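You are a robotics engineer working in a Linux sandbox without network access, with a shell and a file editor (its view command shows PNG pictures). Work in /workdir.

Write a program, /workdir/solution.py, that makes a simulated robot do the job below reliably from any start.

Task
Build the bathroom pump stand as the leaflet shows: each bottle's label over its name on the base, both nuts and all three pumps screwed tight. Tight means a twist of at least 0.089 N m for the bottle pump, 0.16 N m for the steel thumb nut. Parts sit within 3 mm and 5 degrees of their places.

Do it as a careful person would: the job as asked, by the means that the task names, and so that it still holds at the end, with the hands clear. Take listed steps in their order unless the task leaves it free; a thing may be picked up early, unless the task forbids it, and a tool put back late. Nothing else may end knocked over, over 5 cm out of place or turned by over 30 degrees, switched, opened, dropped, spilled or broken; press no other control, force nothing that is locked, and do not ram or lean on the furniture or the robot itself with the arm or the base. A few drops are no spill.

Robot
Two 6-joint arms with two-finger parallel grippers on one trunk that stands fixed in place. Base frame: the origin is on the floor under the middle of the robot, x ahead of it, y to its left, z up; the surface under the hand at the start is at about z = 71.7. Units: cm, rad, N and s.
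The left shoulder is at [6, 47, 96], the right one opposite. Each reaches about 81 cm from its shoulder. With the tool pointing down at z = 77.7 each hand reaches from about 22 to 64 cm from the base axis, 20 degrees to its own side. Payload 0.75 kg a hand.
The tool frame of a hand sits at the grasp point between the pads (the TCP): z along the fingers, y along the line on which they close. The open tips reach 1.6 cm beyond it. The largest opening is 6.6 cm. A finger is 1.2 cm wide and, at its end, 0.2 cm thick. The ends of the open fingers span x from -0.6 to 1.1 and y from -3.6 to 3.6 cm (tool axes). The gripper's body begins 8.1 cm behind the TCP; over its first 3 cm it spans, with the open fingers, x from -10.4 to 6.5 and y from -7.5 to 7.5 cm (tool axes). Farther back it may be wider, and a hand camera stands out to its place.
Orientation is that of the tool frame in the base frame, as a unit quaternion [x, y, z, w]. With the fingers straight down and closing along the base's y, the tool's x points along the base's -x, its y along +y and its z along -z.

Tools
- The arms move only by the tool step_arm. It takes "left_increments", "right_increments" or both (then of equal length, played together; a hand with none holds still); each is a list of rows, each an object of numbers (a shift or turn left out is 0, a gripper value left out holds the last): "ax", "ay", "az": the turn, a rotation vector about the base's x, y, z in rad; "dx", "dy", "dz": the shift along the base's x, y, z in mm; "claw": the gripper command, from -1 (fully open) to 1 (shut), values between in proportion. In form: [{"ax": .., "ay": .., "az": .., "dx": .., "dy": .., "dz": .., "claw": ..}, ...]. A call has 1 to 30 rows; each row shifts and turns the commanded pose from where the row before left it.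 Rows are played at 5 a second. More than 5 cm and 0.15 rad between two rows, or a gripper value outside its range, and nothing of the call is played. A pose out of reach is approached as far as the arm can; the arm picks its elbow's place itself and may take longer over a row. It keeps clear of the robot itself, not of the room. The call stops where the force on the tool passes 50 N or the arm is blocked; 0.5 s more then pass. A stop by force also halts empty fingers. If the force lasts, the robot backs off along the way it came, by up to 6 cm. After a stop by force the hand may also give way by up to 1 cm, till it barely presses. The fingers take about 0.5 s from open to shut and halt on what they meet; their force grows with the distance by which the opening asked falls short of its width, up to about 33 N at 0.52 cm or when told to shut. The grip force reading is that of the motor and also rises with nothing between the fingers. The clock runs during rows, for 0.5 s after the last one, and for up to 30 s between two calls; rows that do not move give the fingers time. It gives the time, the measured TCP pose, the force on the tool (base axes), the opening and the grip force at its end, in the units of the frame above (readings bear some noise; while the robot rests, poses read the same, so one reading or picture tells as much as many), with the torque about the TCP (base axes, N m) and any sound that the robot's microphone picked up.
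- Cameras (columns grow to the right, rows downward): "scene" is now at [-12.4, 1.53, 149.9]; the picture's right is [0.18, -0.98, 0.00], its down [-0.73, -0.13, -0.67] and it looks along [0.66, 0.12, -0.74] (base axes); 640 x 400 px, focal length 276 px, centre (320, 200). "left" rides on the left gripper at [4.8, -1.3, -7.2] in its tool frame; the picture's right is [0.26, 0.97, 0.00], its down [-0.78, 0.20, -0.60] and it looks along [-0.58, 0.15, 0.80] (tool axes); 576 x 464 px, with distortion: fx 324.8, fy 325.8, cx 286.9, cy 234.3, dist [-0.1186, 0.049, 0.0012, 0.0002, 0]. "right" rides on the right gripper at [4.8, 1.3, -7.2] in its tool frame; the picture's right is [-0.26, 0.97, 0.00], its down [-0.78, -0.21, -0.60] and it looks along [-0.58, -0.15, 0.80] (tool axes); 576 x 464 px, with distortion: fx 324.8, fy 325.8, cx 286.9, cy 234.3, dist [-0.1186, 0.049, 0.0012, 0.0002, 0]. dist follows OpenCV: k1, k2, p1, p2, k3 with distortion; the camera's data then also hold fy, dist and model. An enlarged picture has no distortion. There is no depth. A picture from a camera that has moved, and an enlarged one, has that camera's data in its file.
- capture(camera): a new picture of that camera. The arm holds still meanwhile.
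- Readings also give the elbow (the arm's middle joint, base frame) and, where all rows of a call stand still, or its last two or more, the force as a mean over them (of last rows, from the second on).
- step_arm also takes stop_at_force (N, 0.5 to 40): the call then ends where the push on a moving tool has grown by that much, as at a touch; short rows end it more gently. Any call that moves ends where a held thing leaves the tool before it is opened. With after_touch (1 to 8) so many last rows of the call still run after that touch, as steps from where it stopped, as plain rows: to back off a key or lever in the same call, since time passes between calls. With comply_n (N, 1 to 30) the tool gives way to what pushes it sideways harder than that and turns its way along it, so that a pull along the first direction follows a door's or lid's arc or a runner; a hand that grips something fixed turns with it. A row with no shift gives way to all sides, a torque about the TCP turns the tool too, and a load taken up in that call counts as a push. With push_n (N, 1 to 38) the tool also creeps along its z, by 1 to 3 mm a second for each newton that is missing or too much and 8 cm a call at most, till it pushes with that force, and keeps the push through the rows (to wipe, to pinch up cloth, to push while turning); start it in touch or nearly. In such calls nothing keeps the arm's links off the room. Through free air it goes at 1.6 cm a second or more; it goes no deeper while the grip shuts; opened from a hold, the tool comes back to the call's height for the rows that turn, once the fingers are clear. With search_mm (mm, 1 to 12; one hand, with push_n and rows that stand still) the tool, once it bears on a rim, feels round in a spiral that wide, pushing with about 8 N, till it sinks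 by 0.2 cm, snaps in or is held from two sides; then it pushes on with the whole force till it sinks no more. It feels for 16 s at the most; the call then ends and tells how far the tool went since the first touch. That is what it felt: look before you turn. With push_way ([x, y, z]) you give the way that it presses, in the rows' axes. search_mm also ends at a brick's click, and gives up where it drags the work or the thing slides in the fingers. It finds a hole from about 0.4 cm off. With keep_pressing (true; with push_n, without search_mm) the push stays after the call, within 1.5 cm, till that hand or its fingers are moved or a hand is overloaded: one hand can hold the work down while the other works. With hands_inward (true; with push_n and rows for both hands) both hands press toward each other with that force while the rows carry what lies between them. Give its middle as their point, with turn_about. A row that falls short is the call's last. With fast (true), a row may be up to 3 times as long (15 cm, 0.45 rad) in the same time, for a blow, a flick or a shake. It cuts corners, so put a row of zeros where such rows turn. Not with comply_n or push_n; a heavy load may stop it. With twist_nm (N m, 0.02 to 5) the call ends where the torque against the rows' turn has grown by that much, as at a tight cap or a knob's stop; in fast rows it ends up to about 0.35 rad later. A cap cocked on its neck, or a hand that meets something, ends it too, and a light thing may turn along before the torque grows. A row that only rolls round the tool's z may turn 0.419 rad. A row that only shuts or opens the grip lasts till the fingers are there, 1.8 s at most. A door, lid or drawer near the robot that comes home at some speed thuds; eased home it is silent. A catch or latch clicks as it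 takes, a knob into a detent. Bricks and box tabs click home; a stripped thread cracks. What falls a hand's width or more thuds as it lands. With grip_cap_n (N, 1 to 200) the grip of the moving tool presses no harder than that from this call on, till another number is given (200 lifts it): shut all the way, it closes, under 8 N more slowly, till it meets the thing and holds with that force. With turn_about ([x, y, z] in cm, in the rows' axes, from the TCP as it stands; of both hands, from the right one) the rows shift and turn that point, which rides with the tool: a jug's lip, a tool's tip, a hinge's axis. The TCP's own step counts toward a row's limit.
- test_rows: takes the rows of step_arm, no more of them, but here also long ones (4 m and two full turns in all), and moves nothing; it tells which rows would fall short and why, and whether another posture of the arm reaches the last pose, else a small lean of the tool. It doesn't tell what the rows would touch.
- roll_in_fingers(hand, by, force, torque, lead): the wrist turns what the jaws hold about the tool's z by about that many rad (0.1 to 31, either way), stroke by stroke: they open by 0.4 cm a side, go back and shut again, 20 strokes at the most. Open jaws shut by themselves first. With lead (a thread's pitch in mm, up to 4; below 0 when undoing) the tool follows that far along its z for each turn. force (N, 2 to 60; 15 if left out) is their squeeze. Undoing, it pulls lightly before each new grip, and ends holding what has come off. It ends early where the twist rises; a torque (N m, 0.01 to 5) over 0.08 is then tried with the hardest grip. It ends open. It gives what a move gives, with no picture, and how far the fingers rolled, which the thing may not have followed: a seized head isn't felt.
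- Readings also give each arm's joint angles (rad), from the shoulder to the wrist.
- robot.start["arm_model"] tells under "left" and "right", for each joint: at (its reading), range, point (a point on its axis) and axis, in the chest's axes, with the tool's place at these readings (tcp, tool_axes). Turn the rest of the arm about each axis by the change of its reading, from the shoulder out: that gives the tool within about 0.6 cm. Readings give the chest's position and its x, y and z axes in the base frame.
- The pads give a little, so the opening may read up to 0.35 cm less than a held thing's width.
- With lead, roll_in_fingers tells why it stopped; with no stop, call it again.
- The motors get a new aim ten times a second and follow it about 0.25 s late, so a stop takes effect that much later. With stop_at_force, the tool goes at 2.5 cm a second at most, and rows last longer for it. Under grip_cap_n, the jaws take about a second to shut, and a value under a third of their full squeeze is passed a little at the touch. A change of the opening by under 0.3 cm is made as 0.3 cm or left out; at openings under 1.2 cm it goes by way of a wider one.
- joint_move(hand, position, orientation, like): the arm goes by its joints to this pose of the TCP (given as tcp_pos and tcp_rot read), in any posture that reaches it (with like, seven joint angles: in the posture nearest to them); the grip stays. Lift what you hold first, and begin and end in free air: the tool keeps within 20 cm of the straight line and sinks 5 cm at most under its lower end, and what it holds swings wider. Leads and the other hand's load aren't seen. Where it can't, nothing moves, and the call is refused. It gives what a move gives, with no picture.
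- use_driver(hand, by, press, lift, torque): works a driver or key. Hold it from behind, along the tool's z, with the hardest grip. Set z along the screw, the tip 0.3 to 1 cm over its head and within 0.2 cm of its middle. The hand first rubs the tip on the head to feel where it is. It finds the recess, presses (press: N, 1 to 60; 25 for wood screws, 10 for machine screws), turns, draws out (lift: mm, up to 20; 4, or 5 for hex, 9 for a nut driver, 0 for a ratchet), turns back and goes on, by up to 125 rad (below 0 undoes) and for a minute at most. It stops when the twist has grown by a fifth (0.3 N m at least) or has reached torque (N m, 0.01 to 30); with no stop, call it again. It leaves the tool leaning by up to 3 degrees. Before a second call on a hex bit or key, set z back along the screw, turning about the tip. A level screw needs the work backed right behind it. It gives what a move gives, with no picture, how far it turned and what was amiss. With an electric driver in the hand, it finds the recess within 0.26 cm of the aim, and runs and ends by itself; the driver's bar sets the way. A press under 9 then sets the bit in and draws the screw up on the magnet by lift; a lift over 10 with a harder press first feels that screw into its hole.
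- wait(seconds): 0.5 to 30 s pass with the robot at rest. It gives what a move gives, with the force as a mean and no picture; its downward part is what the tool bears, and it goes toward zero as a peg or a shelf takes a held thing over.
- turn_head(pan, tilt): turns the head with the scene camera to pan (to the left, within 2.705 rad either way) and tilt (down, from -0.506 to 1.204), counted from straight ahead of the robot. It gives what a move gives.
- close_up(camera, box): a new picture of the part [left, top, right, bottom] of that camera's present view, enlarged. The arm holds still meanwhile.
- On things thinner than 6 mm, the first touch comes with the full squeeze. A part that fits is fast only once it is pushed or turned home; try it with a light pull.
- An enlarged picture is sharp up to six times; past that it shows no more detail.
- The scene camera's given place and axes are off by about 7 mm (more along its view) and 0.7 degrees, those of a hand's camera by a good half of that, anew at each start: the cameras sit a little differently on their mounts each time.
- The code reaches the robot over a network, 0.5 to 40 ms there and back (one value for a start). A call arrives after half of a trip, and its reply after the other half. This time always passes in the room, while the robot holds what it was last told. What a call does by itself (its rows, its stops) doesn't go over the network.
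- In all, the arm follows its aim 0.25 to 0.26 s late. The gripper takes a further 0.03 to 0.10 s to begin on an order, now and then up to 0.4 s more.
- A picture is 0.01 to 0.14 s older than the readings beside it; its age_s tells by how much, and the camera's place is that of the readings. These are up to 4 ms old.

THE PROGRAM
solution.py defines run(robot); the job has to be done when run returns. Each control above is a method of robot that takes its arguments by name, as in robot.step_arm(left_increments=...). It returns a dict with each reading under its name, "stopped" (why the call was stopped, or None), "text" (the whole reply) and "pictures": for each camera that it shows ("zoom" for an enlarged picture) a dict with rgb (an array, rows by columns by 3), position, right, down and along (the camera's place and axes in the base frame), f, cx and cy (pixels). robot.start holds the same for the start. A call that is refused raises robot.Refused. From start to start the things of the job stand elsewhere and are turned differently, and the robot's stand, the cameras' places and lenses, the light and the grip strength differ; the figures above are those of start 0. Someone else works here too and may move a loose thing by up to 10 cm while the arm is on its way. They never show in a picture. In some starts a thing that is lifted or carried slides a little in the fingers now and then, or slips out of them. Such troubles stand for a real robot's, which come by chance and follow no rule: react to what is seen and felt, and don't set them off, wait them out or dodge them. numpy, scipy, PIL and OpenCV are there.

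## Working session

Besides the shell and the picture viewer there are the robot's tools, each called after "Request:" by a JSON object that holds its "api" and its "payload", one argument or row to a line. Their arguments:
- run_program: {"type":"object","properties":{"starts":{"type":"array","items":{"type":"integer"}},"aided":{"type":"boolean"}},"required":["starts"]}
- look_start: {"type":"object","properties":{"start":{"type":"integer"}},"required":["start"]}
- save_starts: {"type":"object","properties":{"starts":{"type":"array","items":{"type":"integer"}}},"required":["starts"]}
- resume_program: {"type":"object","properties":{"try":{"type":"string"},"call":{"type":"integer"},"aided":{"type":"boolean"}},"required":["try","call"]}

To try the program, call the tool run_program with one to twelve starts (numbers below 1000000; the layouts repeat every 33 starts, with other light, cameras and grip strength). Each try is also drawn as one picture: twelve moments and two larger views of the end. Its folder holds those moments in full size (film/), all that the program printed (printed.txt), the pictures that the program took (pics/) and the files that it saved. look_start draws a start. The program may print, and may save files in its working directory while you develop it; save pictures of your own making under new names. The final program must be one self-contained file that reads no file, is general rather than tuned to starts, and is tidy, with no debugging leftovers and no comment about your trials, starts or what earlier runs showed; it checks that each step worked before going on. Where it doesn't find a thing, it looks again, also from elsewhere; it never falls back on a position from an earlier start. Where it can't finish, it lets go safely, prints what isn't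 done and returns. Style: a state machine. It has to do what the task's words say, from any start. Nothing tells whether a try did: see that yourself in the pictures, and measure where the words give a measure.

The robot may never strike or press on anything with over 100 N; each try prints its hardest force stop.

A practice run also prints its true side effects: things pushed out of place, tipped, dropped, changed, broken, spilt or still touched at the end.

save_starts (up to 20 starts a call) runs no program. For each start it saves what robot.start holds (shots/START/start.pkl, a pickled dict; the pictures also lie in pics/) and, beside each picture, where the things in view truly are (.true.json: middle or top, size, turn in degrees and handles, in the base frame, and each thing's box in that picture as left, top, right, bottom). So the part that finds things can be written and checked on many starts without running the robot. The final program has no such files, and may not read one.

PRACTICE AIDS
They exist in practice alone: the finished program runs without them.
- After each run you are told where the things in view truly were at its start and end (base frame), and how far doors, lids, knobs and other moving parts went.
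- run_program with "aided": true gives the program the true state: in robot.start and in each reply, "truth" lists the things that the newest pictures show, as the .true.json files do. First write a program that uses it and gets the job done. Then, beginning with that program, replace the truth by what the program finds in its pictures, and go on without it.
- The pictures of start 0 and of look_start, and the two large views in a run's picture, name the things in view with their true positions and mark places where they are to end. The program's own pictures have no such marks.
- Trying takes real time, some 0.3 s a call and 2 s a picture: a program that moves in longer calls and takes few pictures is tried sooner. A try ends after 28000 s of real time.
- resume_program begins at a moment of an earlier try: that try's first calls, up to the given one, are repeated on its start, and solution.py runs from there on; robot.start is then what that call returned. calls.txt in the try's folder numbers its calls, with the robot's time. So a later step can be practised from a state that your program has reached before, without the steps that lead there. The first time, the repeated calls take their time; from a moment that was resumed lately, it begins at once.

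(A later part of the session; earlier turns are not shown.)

```bash
cd /workdir && cat src/h_eyes.py
```

```text
class Driver:
    """Moves the arms along planned ways, one at a time while the other is parked."""

    PADS, LEEWAY = shift(PAD_X / 2, 0, 1), np.array([0.04, 0.04, 0.11, 0.025, 0.025, 0.025])

    def __init__(self, rig, planner):
        self.rig, self.planner = rig, planner

    @staticmethod
    def pass_through(arm, tool, offsets):
        """Goes straight from one shift of this tool pose to the next."""
        corners, path = [arm.tool] + [pose(offset) @ tool for offset in offsets], []
        for a, b in zip(corners, corners[1:]):
            path += path[-1:] + arm.line(a, b, np.clip(norm(b[:3, 3] - a[:3, 3]) / 4, 0.6, 1.8))
        arm.follow(path)

    def get_clear(self, arm):
        obstacles = self.planner.world.solids(arm.load and arm.load.thing)
        if self.planner.room(arm, arm.q, arm.opening, obstacles, load=arm.load) < 0.6 * FREE:
            self.pass_through(arm, arm.tool, self.planner.escape(arm) or [3 * unit(UP - arm.tool[:3, 2])])

    def park(self, arm):
        if np.abs(arm.q - PARK).max() > 0.2:
            self._travel(arm, PARK)

    def travel(self, arm, q):
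        for other in self.rig.arms:
            if other is not arm:
                self.park(other)
        self._travel(arm, q)

    def _travel(self, arm, q):
        self.get_clear(arm)
        postures = q is not None and (self.planner.travel(arm, q) or self.planner.travel(arm, q, 1.8))
        if not postures:
            raise Mishap("the arm finds no free way")
        arm.glide(postures)

    def reach(self, arm, tool, way):
        """Leads the open hand in along its way, to this tool pose."""
        near = unit(way[0]) * min(2.5, norm(way[0]))
        if norm(way[0]) > 3.5:
            self.pass_through(arm, tool, [near])
        arm.steer(self.PADS, pose(near) @ tool @ self.PADS, self.LEEWAY * (1, 1, 3, 1, 1, 1), 0.18, 3)
        arm.follow(arm.line(arm.tool, pose(0.04 * near) @ tool, 0.7), free=False)
        short = norm(arm.tool[:3, 3] - tool[:3, 3])
        arm.take_stock()
        if short > 0.6:
            arm.follow(arm.line(arm.tool, nudged(arm.tool, 0.6 / short * difference(tool, arm.tool)), 0.3), free=False)
            if norm(arm.tool[:3, 3] - tool[:3, 3]) > short - 0.2:
                arm.forget_command()
                raise Mishap("the fingers have met something")
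            arm.take_stock()
        arm.steer(self.PADS, tool @ self.PADS, self.LEEWAY, 0.1, 4)


# ---------------------------------------------------------------------------------------------
# Looking for things and at them
# ---------------------------------------------------------------------------------------------

def warmth(colours):
    """How much more red than blue these colours are."""
    colours = np.asarray(colours)
    return np.median((colours[:, 0] - colours[:, 2]) / (colours[:, 0] + colours[:, 2] + 10))


def lettering(view, face, others):
    """How strongly a bottle's face shows lines of print, or None if the view doesn't show it well."""
    x, z = np.meshgrid(np.linspace(-1.55, 1.55, 40), np.linspace(8.0, 3.6, 56))
    points = put(face, np.stack([x, np.full_like(x, -BOTTLE_HALF), z], -1))
    if unit(points[28, 20] - view.eye) @ face[:3, 1] < 0.3 or not view.shows(points[::5, ::13].reshape(-1, 3), others).all():
        return None
    light = cv2.blur(np.log(view.sample(view.project(points)).sum(2) + 30), (7, 1))
    return np.sqrt(np.mean(cv2.morphologyEx(light, cv2.MORPH_BLACKHAT, np.ones((11, 1))) ** 2))


def spout_turn(where, views, others):
    """The pump's pose turned about its axis to where the views show the spout."""
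    def evidence(guess):
        total = 0
        for view in views:
            _, pixels, normal, tone = view.outline(SPOUT, guess, others)
            core = put(guess, spaced((0, -1.5, SPOUT_Z), (0, -2.7, SPOUT_Z), 0.3))
            total += 3 * np.sum(np.subtract(view.look_up(core, others, view.dark), 0.8))
            if len(pixels):
                reach = int(0.13 * view.f / norm(view.eye - guess[:3, 3])) + 1
                total += np.sum(view.find_edges(pixels, normal, tone - 1, reach)[1] - 0.25)
        return total

    return max((where @ turn for turn in turned(EYE, 2 * PI, 0.09)), key=evidence)


class Eyes:
    """Takes pictures, and keeps the world up to date with what they show."""

    def __init__(self, rig, world, driver):
        self.rig, self.world, self.driver, self.planner = rig, world, driver, driver.planner
        self.lenses = rig.robot.start["pictures"]
        self.scene_reading, self.scene_error = camera_pose(self.lenses["scene"]), EYE
        self.overview, self.refuted, self.stand_seen, self.drift = None, [], None, None

    def turn_head(self, tilt):
        self.rig.call("turn_head", pan=0.0, tilt=tilt)
        self.scene_reading = camera_pose(self.rig.call("capture", camera="scene")["pictures"]["scene"])

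    def _enlarge(self, name, middle, share):
        size = np.array(self.lenses[name]["rgb"].shape[1::-1])
        low = np.clip(middle - share * size / 2, 0, (1 - share) * size)
        box = np.r_[low, np.minimum(low + share * size, size)].tolist()
        return self.rig.call("close_up", camera=name, box=box)["pictures"]["zoom"]

    def _picture(self, name, camera, points, margin):
        """A picture that shows these points as large as is of use."""
        whole = View(self.lenses[name], camera)
        pixels, scale = np.clip(whole.project(points), 0, whole.size), whole.f / norm(points.mean(0) - whole.eye)
        share = ((np.ptp(pixels, axis=0) + 2 * margin * scale) / whole.size).max()
        return self._enlarge(name, (pixels.min(0) + pixels.max(0)) / 2, min(1.0, max(share, scale / 45, 1 / 6)))

    def _arms(self):
        """The arms' solids, which hide things from the scene camera."""
        return [solid for arm in self.rig.arms for solid in
                arm.parts(arm.q, arm.opening) + [FOREARM_SOLID.at(arm.frames(arm.q)[0] @ turn_y(0.2))]]

    def hand(self, arm, points, margin=2.5):
        camera = arm.camera(arm.q)
        return View(self._picture(arm.side, camera, points, margin), camera, arm.parts(arm.q, arm.opening)[:1])

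    def scene(self, points, margin=2.5):
        camera = self.scene_reading @ self.scene_error
        return View(self._picture("scene", camera, points, margin), camera, self._arms())

    def survey(self):
        """One fine picture of the whole table, put together from enlarged parts."""
        whole = View(self.lenses["scene"], self.scene_reading @ self.scene_error)
        pixels = whole.project(box_corners((*ZONE[0], self.world.table), (*ZONE[1], self.world.table + 14)))
        low, high = np.clip([pixels.min(0), pixels.max(0)], 0, whole.size)
        share = whole.f / 900
        tile = share * whole.size
        columns, rows = (spaced([a + t / 2], [b - t / 2], 0.85 * t)[:, 0] for a, b, t in zip(low, high, tile))
        parts = [self._enlarge("scene", np.array([x, y]), share) for y in rows for x in columns]
        self.overview = View(stitch(parts), whole.camera, self._arms())
        return self.overview

    def look_at(self, points, distance, others, wish, arms=None, margin=2.5, room=3.0):
        """Brings a hand's camera to where it sees these points; gives its view, or None."""
        for arm in arms or sorted(self.rig.arms, key=lambda a: norm(a.shoulder - points.mean(0))):
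            q = self.planner.viewpoint(arm, points, distance, others, wish, room)
            if q is not None:
                self.driver.travel(arm, q)
                return self.hand(arm, points, margin)
        return None

    def _search(self, thing, rests, views, zone, count=8):
        """Fits the thing wherever the views suggest it; gives the credible poses, the best first."""
        kind, world = thing.kind, self.world
        shape, members = world.stand() if thing is world.base else (kind.sketch, [thing])
        others = world.solids(*members, *(world.mounted if thing is world.base else []))
        rivals = [t for t in world.things if t.solid and t not in members and t.slot is None
                  and {t.kind.name, kind.name} != {"nut", "pump"}]
        twins, found = [t for t in rivals if t.kind is kind and thing in world.pumps], []
        for score, where in candidates(shape, rests, [Chart(v, zone, world.table, others) for v in views], count):
            fit = Fit(shape, where, views, kind.spread(where), 0.5, others)
            shown = fit.count / sum(len(shape.outline(fit.pose, view.camera)[0]) for view in views)
            solid = shape.solid.at(fit.pose)
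            if (fit.quality > kind.quality + 0.2 * max(0, 0.7 - shown) and shown > 0.3
                    and not any(solid.clashes(t.solid) for t in rivals)
                    and not any(solid.hides(t.solid.cores, views[0].eye).mean() > 0.45 for t in twins)):
                found.append((score + fit.quality, fit.pose))
        return [where for _, where in sorted(found, key=lambda pair: -pair[0])]

    def _adopt(self, thing, where):
        """Takes a newly found pose; what looks alike from both sides keeps about its last heading."""
        if thing.last_pose is not None and thing.kind.name in ("base", "holder"):
            where = max((where, where @ turn_z(PI)), key=lambda m: np.sum(m[:3, :3] * thing.last_pose[:3, :3]))
        thing.set_pose(where)
        if thing is self.world.base:
            self.stand_seen = pose((*where[:2, 3], self.world.table), levelled(where)[:3, :3])
            self.world.move(thing, self.stand_seen)
        if thing is self.world.plate and abs(where[2, 3] - self.world.table - REST_HEIGHT) < 0.7:
            self.world.rest = REST.solid.at(where @ shift(z=-REST_HEIGHT))

    def find(self, view, things, zone=ZONE):
        """Searches a view for those of these things that are lost."""
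        for rare in (False, True):
            failed, lost = set(), [t for t in things if t.pose is None]
            while any(t.kind not in failed for t in lost):
                thing = next(t for t in lost if t.kind not in failed)
                rests = thing.kind.rare if rare else thing.kind.usual
                found = [where for where in (self._search(thing, rests, [view], zone) if rests else [])
                         if not any(kind is thing.kind and norm(difference(where, old)) < 1.5 for kind, old in self.refuted)]
                lost.remove(thing)
                if found:
                    self._adopt(thing, found[0])
                    failed.clear()
                else:
                    failed.add(thing.kind)
                    lost.append(thing)

    def review(self):
        """Looks over the table: drops what is no longer there, finds what is lost, notes where it is bare."""
        world, view = self.world, self.survey()
        if world.base.solid and not self._track_stand(view):
            world.base.lose()
        held = [arm.load.thing for arm in self.rig.arms if arm.load]
        for thing in [t for t in [world.holder, world.leaflet] + world.loose if t.solid and t not in held]:
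            shape = thing.kind.sketch
            fit = Fit(shape, thing.pose, [view], (0.4, 0.4, 0.1, 0.02, 0.02, 0.03), 0.7, world.solids(thing))
            if fit.count > 0.5 * len(shape.outline(thing.pose, view.camera)[0]):
                if fit.quality < 0.6 * thing.kind.quality or norm(difference(fit.pose, thing.pose)) > 1.0:
                    thing.lose()
        self.find(view, world.things)
        points = world.grid + UP * world.table
        shown = view.shows(points, world.solids())
        world.unseen = np.where(view.shows(points + UP, world.solids()), 0.1, 1.0)
        if world.base.solid:
            tints = view.look_up(points[shown]) + 1
            tints /= tints.sum(1, keepdims=True)
            near = norm(points[shown] - world.base.pose[:3, 3], axis=1).argsort()[:250]
            world.bare[shown] |= norm(tints - np.median(tints[near], 0), axis=1) < 0.025

    def explore(self, thing):
        """Looks with a hand's camera where a lost thing is most likely to be hidden."""
        world = self.world
        points, solids = world.grid + UP * (world.table + 1), world.solids()
        anchor = next((t.last_pose[:3, 3] for t in (thing, world.holder, world.base) if t.last_pose is not None),
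                      points.mean(0))
        outside = np.min([solid.distance(points) for solid in solids], 0) > 0.3
        weight = world.unseen * outside * np.exp(-norm(points - anchor, axis=1) / 14)
        heaps = cv2.GaussianBlur(weight.reshape(world.grid_shape), (0, 0), 2.5).ravel()
        middle = points[(heaps * weight ** 0.2).argmax()]
        wanted = norm(points - middle, axis=1) < 9
        wanted &= weight > 0.3 * weight[wanted].max()
        world.unseen[wanted] *= 0.4
        view = self.look_at(points[wanted], 33, solids, lambda toward, _: 2 * (1 - toward[..., 2]), margin=12)
        if view:
            world.unseen[view.shows(points, solids, 40) & (norm(points - middle, axis=1) < 14)] *= 0.1
            self.find(view, world.things, (middle[:2] - 20, middle[:2] + 20))

    def _locate(self, thing, views):
        """Finds the exact pose of a thing that is near where it was thought; tells whether it is there."""
        kind, others = thing.kind, self.world.solids(thing)
        spread = LOOSE if self.world.on_stand(thing.pose) else kind.spread(thing.pose)
        fits = [Fit(kind.sketch, thing.pose, views, spread, 0.8, others)]
        if fits[0].quality < kind.quality + 0.12:
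            zone = thing.pose[:2, 3] - 6, thing.pose[:2, 3] + 6
            found = self._search(thing, kind.usual + kind.rare, views[:2], zone, 4)
            found.sort(key=lambda where: norm(where[:3, 3] - thing.pose[:3, 3]) // 2.5)
            fits += [Fit(kind.sketch, where, views, kind.spread(where), 0.3, others) for where in found[:1]]
        fit = max(fits, key=lambda f: f.quality)
        if fit.quality < 0.85 * kind.quality:
            return False
        if kind.name == "pump":
            fit = Fit(PUMP, spout_turn(fit.pose, views, others), views, LOOSE, 0.2, others)
        self._adopt(thing, fit.pose)
        return True

    def _read_label(self, bottle, views):
        """Turns the bottle's pose to its label; gives the faces that are still in question."""
        faces, others = [bottle.pose @ turn for turn in turned(EYE, 2 * PI, PI / 2)], self.world.solids(bottle)
        band = np.vstack([put(face, [(x, -BOTTLE_HALF, z) for x in (-1.2, 0, 1.2) for z in (9.3, 10.2)]) for face in faces])
        colours = [colour for view in views for colour in view.look_up(band, self.world.solids())]
        bottle.warmth = warmth(colours) if colours else bottle.warmth
        readings = [[mark for mark in (lettering(view, face, others) for view in views) if mark is not None] for face in faces]
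        marks = np.array([np.mean(reading) if reading else np.nan for reading in readings])
        open_faces = [face for face, mark in zip(faces, marks) if not mark < 0.025]
        if np.nan_to_num(marks).max() > 0.045 or not np.isnan(marks).any():
            open_faces = [faces[np.nanargmax(marks)]]
        bottle.set_pose(open_faces[0])
        bottle.front_known = len(open_faces) == 1
        return [] if bottle.front_known else open_faces

    def examine(self, thing):
        """Looks at a thing closely from two or more sides, and loses it if it isn't there."""
        world, views = self.world, []
        faces = [thing.pose @ turn for turn in turned(EYE, 2 * PI, PI / 2)] if thing in world.bottles else []

        def wish(toward, _):
            cost = 1.5 * np.abs(toward[..., 2] - 0.85)
            for earlier in views:
                apart = norm(toward - unit(earlier.eye - thing.solid.points.mean(0)), axis=-1)
                cost = cost + 7 * np.clip(1 - apart / 0.7, 0, 1)
            return cost - sum(1.5 * (toward @ face[:3, 1] < -0.4) for face in faces)

        while len(views) < (5 if faces else 2):
            points = thing.solid.points[::len(thing.solid.points) // 40]
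            view = self.look_at(points, thing.kind.distance, world.solids(thing), wish)
            views += [view] if view else []
            if (len(views) > 1 or not view) and not self._locate(thing, views or [self.scene(points)]):
                self.refuted.append((thing.kind, thing.pose))
                thing.lose()
                return
            if len(views) > 1 and thing in world.bottles:
                faces = self._read_label(thing, views)
            if not view:
                break
        thing.examined = True
        if world.holder.solid and thing is not world.holder:
            self.adjust(world.holder, views, (0.4, 0.4, 0.2, 0.003, 0.003, 0.02), 60)

    def adjust(self, thing, views, spread, least=15):
        """Corrects a thing's pose a little; tells False if it should show in these views and doesn't."""
        fit = Fit(thing.kind.shape, thing.pose, views, spread, 0.5, self.world.solids(thing))
        if fit.count >= least and fit.quality > 0.8 * thing.kind.quality:
            self._adopt(thing, fit.pose)
            return True
        return fit.count < least

    def _track_stand(self, view):
        """Follows the stand in a view of the scene camera; tells False if it should show and doesn't."""
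        shape, members = self.world.stand()
        others, fits = self.world.solids(*members), []
        for x, y in ((0, 0), (0.7, 0), (-0.7, 0), (0, 0.7), (0, -0.7)):
            fits.append(Fit(shape, self.stand_seen @ shift(x, y), [view], (1, 1, 0.003, 1e-4, 1e-4, 0.08), 0.6, others))
            if fits[0].count < 90:
                return True
            if fits[0].quality > 0.66:
                break
        fit = max(fits, key=lambda f: f.quality)
        if fit.quality > 0.48:
            self._adopt(self.world.base, fit.pose)
        return fit.quality > 0.48

    def see_stand(self, arm, spot):
        """Finds where the stand is for this arm, above all at this spot; gives both cameras' views."""
        world, load = self.world, arm.load and arm.load.thing
        if load:
            world.move(load, arm.tool @ inv(arm.load.grasp.tool))
        if not (self.drift and self.drift.holds_for(arm)):
            self.drift = Drift(arm)
        points = FINISHED_STAND.at(world.base.pose).points
        far, near = self.scene(np.vstack([points, load.solid.points]) if load else points, 0.5), self.hand(arm, points, 20)
        if not self._track_stand(far):
            raise Mishap("the stand isn't where it was")
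        seen, (shape, members) = self.stand_seen, world.stand()
        fit = Fit(shape, nudged(seen, self.drift.nudge), [near], (0.15, 0.15, 0.05, 0.002, 0.002, 0.006), 0.45,
                  world.solids(*members), spot)
        if fit.count > 15 and fit.quality > 0.5:
            self.drift.add(seen, fit, difference(fit.pose, seen), spot, (0.04, 0.04, 0.08, 0.01, 0.01, 0.004))
        if load:
            guess = seen @ inv(nudged(seen, self.drift.nudge)) @ load.pose
            pivot = pose((guess @ arm.load.grasp.tool @ Driver.PADS)[:3, 3])
            fit = Fit(load.kind.shape, guess, [far], (0.2, 0.2, 0.03, 0.008, 0.008, 0.01), 0.45, world.solids(load), pivot)
            if fit.count > 15 and fit.quality > 0.6:
                self.drift.add(seen, fit, difference(load.pose, fit.pose), spot, (0.05, 0.05, 0.08, 0.03, 0.03, 0.004))
        world.move(world.base, nudged(seen, self.drift.nudge))
        far.camera = world.base.pose @ inv(seen) @ far.camera
        return [near, far]

    def see_mounted(self, arm, thing):
        """The pose, in the base's frame, of a part that has been put on the stand; None if it isn't there."""
        local = inv(self.world.base.pose) @ thing.pose
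        views = self.see_stand(arm, thing.pose)
        guess, others = self.world.base.pose @ local, self.world.solids(thing)
        if thing in self.world.pumps:
            guess = Fit(PUMP_SKETCH, guess, views, (0.1, 0.1, 0.4, 0.02, 0.02, 0.001), 0.6, others).pose
            guess = spout_turn(guess, views, others)
        fit = Fit(thing.kind.shape, guess, views, (0.15, 0.15, 0.3, 0.03, 0.03, 0.08), 0.4, others)
        return inv(self.world.base.pose) @ fit.pose if fit.quality > 0.75 * thing.kind.quality else None

    def see_load(self, arm):
        """Finds how the thing in the hand sits in the fingers."""
        (thing, grasp, _), tool = arm.load, arm.tool
        if not arm.holds:
            raise Mishap(f"the {thing.name} has left the fingers")
        self.world.move(thing, tool @ inv(grasp.tool))
        kind, others, pads = thing.kind, self.world.solids(thing), tool @ Driver.PADS
        view, best = self.hand(arm, thing.solid.points, 1.0), None
        for slip, tilt in ((0, 0), (0.7, 0), (0, 0.15), (0, -0.15), (0.5, 0.3), (0.5, -0.3), (0, 0.5), (0, -0.5)):
            guess = shift(z=-slip) @ pads @ turn_y(tilt) @ inv(pads) @ thing.pose
            fit = Fit(kind.shape, guess, [view], (0.3, 0.1, 0.3, 0.02, 0.06, 0.03), 0.5, others, pads)
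            if best is None or fit.quality > max(best.quality + 0.12, 0.9 * kind.quality):
                best = fit
            if best.quality > kind.quality:
                break
        if best.quality < 0.55 * kind.quality:
            raise Mishap(f"the {thing.name} sits oddly in the fingers")
        if thing in self.world.pumps:
            fit = Fit(PUMP, best.pose, [self.scene(thing.solid.points)], (0.4, 0.4, 0.4, 0.015, 0.08, 0.015), 0.8,
                      others, pads)
            if fit.quality > 0.5 and fit.count > 35:
                best.pose = nudged(pads, difference(fit.pose, best.pose) * (0, 0, 0, 1, 1, 1)) @ inv(pads) @ best.pose
        self.world.move(thing, best.pose)
        arm.load = arm.load._replace(grasp=grasp._replace(tool=inv(thing.pose) @ tool))

    def calibrate(self):
        """Finds the errors of arms and cameras from sights of the base; tells whether they agree."""
        world, free = self.world, (3, 3, 3, 0.15, 0.15, 0.15)
        for arm in self.rig.arms:
            arm.set_errors(np.zeros(len(ERROR_SPREAD)))
        calibration, views = Calibration(self.rig.arms, levelled(world.base.pose)), []
        points, others = world.base.solid.points[::25], world.solids(world.base)
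        for arm in self.rig.arms:
            postures = []

            def wish(toward, joints):
                apart = [norm((joints - q) * (1.5, 1, 1, 1.2, 1, 0.5), axis=-1) for q in postures]
                return 6 * np.clip(0.68 - toward[..., 2], 0, 1) - 4 * np.min(apart + [0 * joints[..., 0] + 1.3], 0)

            while len(postures) < 12 and sum(sight[0] is arm for sight in calibration.sights) < 8:
                view = self.look_at(points, 36, others, wish, [arm], 5, 6)
                if not view:
                    return False
                postures.append(arm.q)
                zone = calibration.base[:2, 3] - 9, calibration.base[:2, 3] + 9
                rests = turned(pose(axes=calibration.base[:3, :3]) @ turn_z(-0.21), 0.45, 0.03)
                starts = [calibration.base] + [m for _, m in candidates(BASE, rests, [Chart(view, zone, world.table)], 3)]
                fit = max((Fit(BASE, start, [view], free, 1.3) for start in starts), key=lambda f: f.quality)
                if fit.quality > 0.55:
                    calibration.sights.append(calibration.sight(arm, arm.reading, view, fit))
                    views.append((view, fit.pose))
                    calibration.update()
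            self.driver.park(arm)
        fit = Fit(BASE, world.base.pose, [self.scene(points)], free, 0.5, others)
        if (len(views) < 12 or np.median(norm(calibration.misfits(), axis=1)) > 4 or fit.quality < 0.5
                or norm(np.cross(unit(fit.pose[:3, 3] - self.overview.eye), world.base.pose[:3, 3] - fit.pose[:3, 3])) > 0.3):
            return False
        self._correct_scene(fit, calibration.base)
        for thing in world.things:
            thing.lose()
        world.table, world.rest = calibration.base[2, 3], None
        self.stand_seen = calibration.base @ self._read_base(views)
        world.base.set_pose(self.stand_seen)
        return True

    def _correct_scene(self, fit, truth):
        """Corrects the scene camera's pose so that what it saw as this fit lies at its true pose."""
        camera = self.scene_reading @ self.scene_error
        slope = lever(camera, pose(fit.pose[:3, 3]))
        weight = 0.1 * slope.T @ fit.information
        prior = np.diag(1 / np.square([0.7, 0.7, 0.9, 0.012, 0.012, 0.012]))
        change = np.linalg.solve(weight @ slope + prior, weight @ difference(truth, fit.pose))
        self.scene_error = inv(self.scene_reading) @ nudged(camera, change)

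    def _read_base(self, views):
        """Reads the coloured names, which lie in the pockets' back halves; gives the turn to the base's front."""
        def tint(x, y):
            strip = spaced((x - 1.7, y, POCKET_FLOOR + 0.05), (x + 1.7, y, POCKET_FLOOR + 0.05), 0.3)
            return warmth([colour for view, where in views
                           for colour in view.look_up(put(where, strip), [BASE.solid.at(where)])] or [np.ones(3)])

        places = np.array([-POCKET_PITCH, 0, POCKET_PITCH])
        tints = {side: [tint(side * x, side * 1.5) for x in places] for side in (1, -1)}
        side = max(tints, key=lambda key: np.ptp(tints[key]))
        self.world.pockets = list(places[np.argsort(tints[side])])
        return turn_z(0 if side == 1 else PI)
```

```bash
cd /workdir && cat src/i_job.py
```

```text
# ---------------------------------------------------------------------------------------------
# The job, as a state machine
# ---------------------------------------------------------------------------------------------

State = enum.Enum("State", "START CALIBRATE REVIEW CHOOSE EXPLORE EXAMINE GRASP CARRY SEAT SET_DOWN RELEASE "
                           "GRIP TURN RECOVER INSPECT GIVE_UP FINISH END")

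# A narrow place on a part's way into the stand: the z of the part's end that has to enter it, and
# the heights over the slot at which the part is aimed, to which it is led, and below which it is in.
Gate = collections.namedtuple("Gate", "end above into within")
GATES = {"bottle": [Gate(0, 2.3, 0.5, 1.05)], "plate": [Gate(0, 2.65, 0.8, 1.3)], "nut": [Gate(0, 1.1, -0.3, 0.3)],
         "pump": [Gate(TUBE_END, 10.9, 9.3, 9.85), Gate(TUBE_END, 9.2, 7.6, 8.2), Gate(-2.2, 3.3, 1.7, 2.3)]}
LEEWAYS = {"bottle": np.array([0.02, 0.02, 0.2, 0.03, 0.03, 0.012]), "plate": np.array([0.02, 0.02, 0.2, 0.02, 0.02, 0.004]),
           "nut": np.array([0.02, 0.02, 0.15, 0.03, 0.03, 0.3]), "pump": np.array([0.04, 0.04, 0.2, 0.015, 0.015, 0.3]),
           "holder": np.array([0.1, 0.1, 0.15, 0.012, 0.012, 0.03])}

# A thread: the z of its seat, its pitch, the turn that it takes at least, and the twist to be
# reached; the height, width and force of the grip, and the step of the last turns.
Thread = collections.namedtuple("Thread", "seat pitch run twist height width force step")
THREADS = {"nut": Thread(NUT_SEAT, 0.1, 28.0, 0.25, 2.05, 2 * NUT_RADIUS, 24, 0.25),
           "pump": Thread(PUMP_SEAT, 0.4, 10.0, 0.18, 2.35, 2 * COLLAR_RADIUS, 14, 0.2)}
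SPOUT_LEAD = 0.05


class Job:
    """Each state is a method that does one step, checks it, and gives the next state."""

    def __init__(self, robot):
        self.rig = Rig(robot)
        self.world = World(self.rig.arms[0].shoulder[2])
        self.planner = Planner(self.rig.arms, self.world)
        self.driver = Driver(self.rig, self.planner)
        self.eyes = Eyes(self.rig, self.world, self.driver)
        self.thing = self.pick = self.place = self.aside = None
        self.span, self.free_torques = (0, 0), []
        self.tries = collections.Counter()
        self.calibrated = self.given_up = False

    def run(self, state=State.START):
        while state is not State.END:
            self.tries[state] += 1
            try:
                state = getattr(self, state.name.lower())()
            except (Mishap, self.rig.robot.Refused) as trouble:
                print(f"{state.name.lower()}: {trouble}")
                state = State.RECOVER

    def start(self):
        """Takes the arms out of the scene camera's sight."""
        for arm in self.rig.arms:
            self.driver.park(arm)
        self.eyes.turn_head(0.95 if self.tries[State.START] % 2 else 1.05)
        return State.CALIBRATE if self.tries[State.START] < 5 else State.GIVE_UP

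    def calibrate(self):
        world = self.world
        large = [world.leaflet, world.holder, world.base, world.plate] + world.bottles
        for thing in large:
            thing.lose()
        self.eyes.find(self.eyes.survey(), large)
        for _ in range(4):
            if world.base.pose is None:
                self.eyes.explore(world.base)
        self.calibrated = world.base.pose is not None and self.eyes.calibrate()
        return State.REVIEW if self.calibrated else State.START

    def review(self):
        self.eyes.review()
        return State.CHOOSE

    def choose(self):
        """Picks what to do next, keeping to the leaflet's order."""
        world = self.world
        step = next(([t for t in step if not t.done] for step in world.steps if not all(t.done for t in step)), [])
        if self.given_up or not step:
            step = [world.holder] if world.holder_away else []
        if not step:
            return State.FINISH if self.given_up else State.INSPECT
        lost = [t for t in [world.base] + step + [world.holder] + world.parts if t.pose is None]
        if lost and self.tries[State.EXPLORE] < 8 or world.base in lost:
            return self._seek(lost[0])
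        if self.tries[State.CHOOSE] > 250:
            return State.GIVE_UP
        self.thing = next((t for t in step if t.slot is not None), None)
        if self.thing:
            return State.GRIP
        if step[0] in world.bottles:
            state = self._sort_bottles(step) or self._make_room()
            if state:
                return state
        known = sorted((t for t in step if t.solid), key=lambda t: norm(t.pose[:3, 3] - world.base.pose[:3, 3]))
        for bold, thing in itertools.product((False, True), known):
            state = self._fetch(thing, bold=bold) or (not bold and self._clear_for(known) if thing is known[-1] else None)
            if state:
                return state
        return self._seek(lost[0]) if len(known) < len(step) else State.GIVE_UP

    def _seek(self, thing):
        self.thing = thing
        return State.EXPLORE if self.tries[State.EXPLORE] < 45 else State.GIVE_UP

    def _sort_bottles(self, bottles):
        """Tells the loose bottles apart by their colours, once each has been examined."""
        for bottle in bottles:
            if not bottle.examined:
                self.thing = bottle
                return State.EXAMINE if bottle.solid else self._seek(bottle)
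        for bottle, found in zip(bottles, sorted((dict(vars(b)) for b in bottles), key=lambda b: b["warmth"])):
            vars(bottle).update(found, name=bottle.name)
        return None

    def _make_room(self):
        """Takes away the small parts that the growing stand would put out of reach."""
        world = self.world
        for thing in world.nuts + world.pumps:
            if thing.solid and thing.solid.gap(world.base.solid, 14) < 14 and not self._stays_in_reach(thing, thing.pose):
                state = self._fetch(thing, functools.partial(self._stays_in_reach, thing)) or self._clear_for([thing])
                if state:
                    return state
        return None

    def _stays_in_reach(self, thing, where):
        others = [t for t in self.world.loose + [self.world.holder] if t is not thing]
        with self.world.supposing([(thing, where)], others, finished=thing in self.world.nuts + self.world.pumps):
            return self.planner.can_take(thing)

    def _fetch(self, thing, aside=None, bold=False):
        """Plans to bring a thing to its slot, or to a place that aside accepts; gives the state to go on with."""
        if thing.moves > 7:
            return None
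        for other in [thing] + self.world.loose:
            if not other.examined and thing.solid.gap(other.solid, 2) < 2:
                self.thing = other
                return State.EXAMINE
        if not thing.front_known:
            aside = aside or (lambda where: where[2, 2] > 0.9)
        route = self.planner.route(thing, aside=aside, bold=bold)
        if route:
            self.thing, self.aside, (self.pick, self.place) = thing, aside, route
        return route and State.GRASP

    def _clear_for(self, things, depth=2):
        """Plans to move something that keeps the hands from one of these things."""
        def frees(thing, blocker, others, where):
            with self.world.supposing([(blocker, where)], others):
                free = self.planner.can_take(thing)
            return free and self._stays_in_reach(blocker, where)

        stuck = []
        for thing in things:
            blockers = self.planner.blockers(thing)
            for blocker in blockers:
                others = [t for t in blockers if t is not blocker]
                state = self._fetch(blocker, functools.partial(frees, thing, blocker, others))
                if state:
                    return state
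            stuck += [t for t in blockers if t not in stuck + things]
        return self._clear_for(stuck, depth - 1) if stuck and depth else None

    def explore(self):
        """Seeks a lost thing: by turns with the arms out of the scene camera's sight, and with a hand."""
        if self.tries[State.EXPLORE] % 9 == 0:
            self.eyes.refuted.clear()
            return State.RECOVER
        self.eyes.explore(self.thing)
        return State.CHOOSE

    def examine(self):
        thing, world = self.thing, self.world
        self.eyes.examine(thing)
        if thing.pose is None:
            raise Mishap(f"the {thing.kind.name} isn't where it was thought")
        slot = world.slot_at(thing, thing.pose) if thing in world.parts else None
        if slot is not None:
            world.mount(thing, slot)
        return State.CHOOSE

    def grasp(self):
        thing, (arm, grasp, _, _, opening, empty_way, loaded_way, _) = self.thing, self.pick
        self.driver.get_clear(arm)
        arm.set_opening(opening)
        self.driver.travel(arm, arm.solve(pose(empty_way[-1]) @ thing.pose @ grasp.tool))
        if not self.eyes.adjust(thing, [self.eyes.hand(arm, thing.solid.points)], (0.25, 0.25, 0.06, 0.015, 0.015, 0.03)):
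            thing.doubt()
            raise Mishap(f"the {thing.name} isn't where it was")
        if thing is self.world.holder and self.world.holder_home is None:
            self.world.holder_home = thing.pose
        thing.moves += 1
        for other in [t for t in self.world.loose if t.solid.gap(thing.solid, 1.5) < 1.5]:
            other.examined = False
        self.driver.reach(arm, thing.pose @ grasp.tool, empty_way)
        held = grasp._replace(tool=inv(thing.pose) @ arm.tool)
        arm.set_opening(0, grip_cap_n=200)
        if not -0.45 < arm.opening - grasp.width < 0.25 or arm.opening < 0.08:
            arm.set_opening(opening)
            raise Mishap(f"the fingers didn't close on the {thing.name}")
        arm.load = Load(thing, held, self.world.body(thing))
        self.driver.pass_through(arm, arm.tool, loaded_way)
        return State.CARRY

    def _replan(self, arm):
        """Looks at the load, and plans its place anew if it sits otherwise than planned; tells if it did."""
        self.eyes.see_load(arm)
        if self.place and norm(difference(arm.load.grasp.tool, self.place.grasp.tool) * (1, 1, 1, 5, 5, 5)) < 0.6:
            return False
        route = (self.planner.route(self.thing, arm, self.aside, bold=True)
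                 or self.planner.route(self.thing, arm, lambda where: True, bold=True))
        if not route:
            raise Mishap(f"there is no place for the {self.thing.name}")
        self.place = route[1]
        return True

    def carry(self):
        arm = self.pick.arm
        self._replan(arm)
        where, way = self.place.where, self.place.loaded_way
        for grasp in (arm.load.grasp, self.place.grasp):
            q = arm.solve(pose(way[-1]) @ where @ grasp.tool)
            if q is not None:
                break
        self.driver.travel(arm, q)
        if self._replan(arm):
            return State.CARRY
        return State.SET_DOWN if self.place.slot is None or self.thing is self.world.holder else State.SEAT

    def set_down(self):
        arm, where, leeway = self.place.arm, self.place.where, LEEWAYS["holder"]
        held = inv(arm.load.grasp.tool)
        self.driver.pass_through(arm, where @ inv(held), self.place.loaded_way[:1])
        arm.steer(held, shift(z=0.5) @ where, leeway, 0.4, 3)
        if arm.press(held, shift(z=-0.1) @ where, leeway)[2, 3] > where[2, 3] + 0.6:
            raise Mishap(f"the {self.thing.name} doesn't reach the table")
        return State.RELEASE

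    def seat(self):
        """Leads the part through the narrow places on its way into the stand."""
        arm, name = self.place.arm, self.thing.kind.name
        self.eyes.see_stand(arm, self.place.where)
        self.driver.pass_through(arm, self._slot() @ arm.load.grasp.tool, self.place.loaded_way[:1])
        for gate in GATES[name]:
            if not any(self._enter(gate, attempt) for attempt in range(6)):
                raise Mishap(f"the {self.thing.name} doesn't go in")
        if self._lower(0, -0.3) > 0.45 and self._feel_in() > 0.45:
            raise Mishap(f"the {self.thing.name} doesn't go home")
        return State.RELEASE

    def _slot(self):
        return self.world.base.pose @ self.place.slot

    def _height(self):
        """How high the part in the hand is over its slot."""
        arm = self.place.arm
        return (arm.tool @ inv(arm.load.grasp.tool))[2, 3] - self._slot()[2, 3]

    def _lower(self, end, height):
        arm, leeway = self.place.arm, LEEWAYS[self.thing.kind.name]
        arm.press(inv(arm.load.grasp.tool) @ shift(z=end), self._slot() @ shift(z=end + height), leeway)
        return self._height()

    def _feel_in(self):
        """Lets the hand feel round for the opening under a light push."""
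        arm = self.place.arm
        self.rig.call("step_arm", **{arm.side + "_increments": [{"dx": 0.0}] * 2}, push_n=5, search_mm=3,
                      push_way=[0, 0, -1])
        arm.forget_command()
        return self._height()

    def _enter(self, gate, attempt):
        """One try to bring the part through a gate; every third try feels round for it."""
        arm, leeway = self.place.arm, LEEWAYS[self.thing.kind.name]
        if attempt or gate is GATES[self.thing.kind.name][0]:
            self.eyes.see_load(arm)
            self.eyes.see_stand(arm, self._slot())
        arm.steer(inv(arm.load.grasp.tool) @ shift(z=gate.end), self._slot() @ shift(z=gate.end + gate.above),
                  leeway, 3 * leeway[0], 8)
        if self._lower(gate.end, gate.into) < gate.within or (attempt % 3 == 2 and self._feel_in() < gate.within):
            return True
        self._lower(gate.end, gate.above + 0.3)
        arm.take_stock()
        return False

    def release(self):
        """Lets go, draws back, and sees whether the thing stays where it was put."""
        thing, world, arm = self.thing, self.world, self.place.arm
        mounts = self.place.slot is not None and thing is not world.holder
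        world.move(thing, self._slot() if mounts else self.place.where)
        if mounts and thing in world.pumps:
            thing.set_pose(pose(thing.pose[:3, 3], levelled(arm.tool @ inv(arm.load.grasp.tool))[:3, :3]))
        for other in [thing] + (world.riders() if thing is world.holder else []):
            other.doubt()
        arm.load = None
        arm.set_opening(self.place.opening)
        self.driver.pass_through(arm, arm.tool, self.place.empty_way)
        if not mounts:
            return State.EXAMINE
        self.eyes.see_stand(arm, thing.pose)
        fit = Fit(thing.kind.shape, thing.pose, [self.eyes.hand(arm, thing.solid.points, 1.5)],
                  (0.15, 0.15, 0.3, 0.03, 0.03, 0.08), 0.4, world.solids(thing))
        slot = world.slot_at(thing, fit.pose)
        if slot is None or fit.quality < 0.75 * thing.kind.quality:
            return State.EXAMINE
        world.mount(thing, slot)
        return State.REVIEW if thing.done else State.GRIP

    def grip(self):
        """Brings the open fingers down round a nut or a pump's collar."""
        thing, thread, is_pump = self.thing, THREADS[self.thing.kind.name], self.thing in self.world.pumps
        closings = [-PI / 2, PI / 2] if is_pump else np.arange(24) * PI / 12
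        found = self.planner.stroke(thing, thread.height, closings, thread.width, 1.7 if is_pump else 0)
        self.tries[thing] += 1
        if not found or self.tries[thing] > 30:
            return State.GIVE_UP
        self.place, *self.span = found
        arm, grasp, way = self.place.arm, self.place.grasp, self.place.empty_way
        self.driver.get_clear(arm)
        if abs(arm.opening - self.place.opening) > 0.3:
            arm.set_opening(self.place.opening)
        self.driver.travel(arm, arm.solve(pose(way[-1]) @ thing.pose @ grasp.tool))
        self.eyes.see_stand(arm, thing.pose)
        view, others = self.eyes.hand(arm, put(thing.pose, box_corners((-3, -3, 0), (3, 3, 4)))), self.world.solids(thing)
        fit = Fit(thing.kind.shape, spout_turn(thing.pose, [view], others) if is_pump else thing.pose, [view],
                  (0.08, 0.08, 0.05, 0.005, 0.005, 0.1), 0.3, others)
        turn = heading((inv(thing.pose) @ fit.pose)[:3, 0]) if is_pump else 0
        if fit.quality < 0.6 * thing.kind.quality:
            thing.doubt()
            raise Mishap(f"the {thing.name} isn't on its thread")
        self.world.mount(thing, thing.slot @ turn_z(turn))
        if abs(turn) > 0.2:
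            return State.GRIP
        self.place = self.place._replace(where=pose(fit.pose[:3, 3], self.place.where[:3, :3]))
        self.driver.reach(arm, self.place.where @ grasp.tool, way)
        return State.TURN

    def turn(self):
        """One stroke: grips, turns clockwise as far as the wrist goes or till it is tight, and lets go."""
        thing, thread, arm = self.thing, THREADS[self.thing.kind.name], self.place.arm
        held, leeway, (back, forth) = inv(self.place.grasp.tool), LEEWAYS["nut"], self.span
        harder = thing.twisted > 1.8 * thread.run
        arm.set_opening(0, grip_cap_n=200 if harder else thread.force)
        if abs(arm.opening - thread.width) > 0.35:
            thing.doubt()
            raise Mishap(f"the fingers didn't close on the {thing.name}")
        start, begun = arm.tool @ held, thing.twisted
        if not thing.twisted:
            self.free_torques = []
        if thing in self.world.pumps and not thing.twisted:
            wanted = (heading(thing.slot[:3, 0]) - SPOUT_LEAD + back + 0.04) % (2 * PI) - back - 0.04
            if abs(wanted) > 0.04:
                angle = np.clip(wanted, -back, forth)
                arm.press(held, shift(z=1.6) @ start, leeway)
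                arm.twist(held, angle)
                self.world.mount(thing, thing.slot @ turn_z(-angle))
                start, forth = start @ turn_z(-angle), forth - angle
        arm.press(held, shift(z=-0.25 if thing.twisted < thread.run / 2 else -0.05) @ start, leeway)
        while forth > 0.05 and not thing.tight:
            angle = min(forth, max(thread.step, min(1.2, thread.run - thing.twisted)))
            torque = arm.twist(held, angle)
            if len(self.free_torques) > 3:
                rise = torque - np.median(self.free_torques[:20])
                thing.tight = rise > thread.twist
            self.free_torques.append(torque)
            forth, thing.twisted = forth - angle, thing.twisted + angle
        angle = thing.twisted - begun
        sunk = thing.slot[2, 3] - thread.seat
        sunk = sunk if thing.tight else min(sunk, thread.pitch * angle / (2 * PI))
        self.world.mount(thing, shift(z=-sunk) @ thing.slot @ turn_z(-angle))
        arm.set_opening(self.place.opening)
        if thing in self.world.nuts and not thing.tight and thing.twisted < 2.6 * thread.run:
            arm.twist(held, -angle)
            arm.take_stock()
            self.place = self.place._replace(where=shift(z=-sunk) @ self.place.where)
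            arm.steer(held, self.place.where, leeway * (1, 1, 0.8, 1, 1, 0.1), 0.08, 4)
            return State.TURN
        self.driver.pass_through(arm, arm.tool, self.planner.escape(arm) or [5 * UP])
        if thing.twisted > 2.6 * thread.run and not thing.tight:
            return State.GIVE_UP
        return State.REVIEW if thing.tight else State.GRIP

    def recover(self):
        """After a mishap: puts down or lets go what is held, and takes the arms out of the way."""
        if self.tries[State.RECOVER] > 40:
            return State.FINISH
        for arm in self.rig.arms:
            if arm.load and arm.opening > 0.6 * arm.load.grasp.width - 0.15:
                self.tries[self.thing, self.thing.moves] += 1
                if self.tries[self.thing, self.thing.moves] < 4:
                    self.driver.park(arm)
                    self.world.move(self.thing, arm.tool @ inv(arm.load.grasp.tool))
                    self.eyes.review()
                    if self.tries[self.thing, self.thing.moves] > 1:
                        self.aside = self.aside or (lambda where: True)
                    self.place = None
                    return State.CARRY
            if arm.load:
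                arm.load = None
                self.thing.lose()
            if arm.opening < 3.2:
                arm.set_opening(arm.opening + 1.2)
            self.driver.park(arm)
        return State.REVIEW if self.calibrated else State.START

    def inspect(self):
        """With the hands clear, sees whether every part is in its place."""
        for arm in self.rig.arms:
            self.driver.park(arm)
        return State.FINISH

    def give_up(self):
        if self.given_up or not self.calibrated:
            return State.FINISH
        self.given_up = True
        return State.CHOOSE

    def finish(self):
        for arm in self.rig.arms:
            with contextlib.suppress(Mishap, self.rig.robot.Refused):
                self.driver.park(arm)
        undone = [f"the {t.name} isn't {'in place' if t.slot is None else 'tight'}" for t in self.world.parts if not t.done]
        undone += ["the holder isn't back in its place"] * self.world.holder_away
        print("Not done: " + "; ".join(undone) if undone else "The pump stand is built.")
        return State.END


def run(robot):
    Job(robot).run()
```

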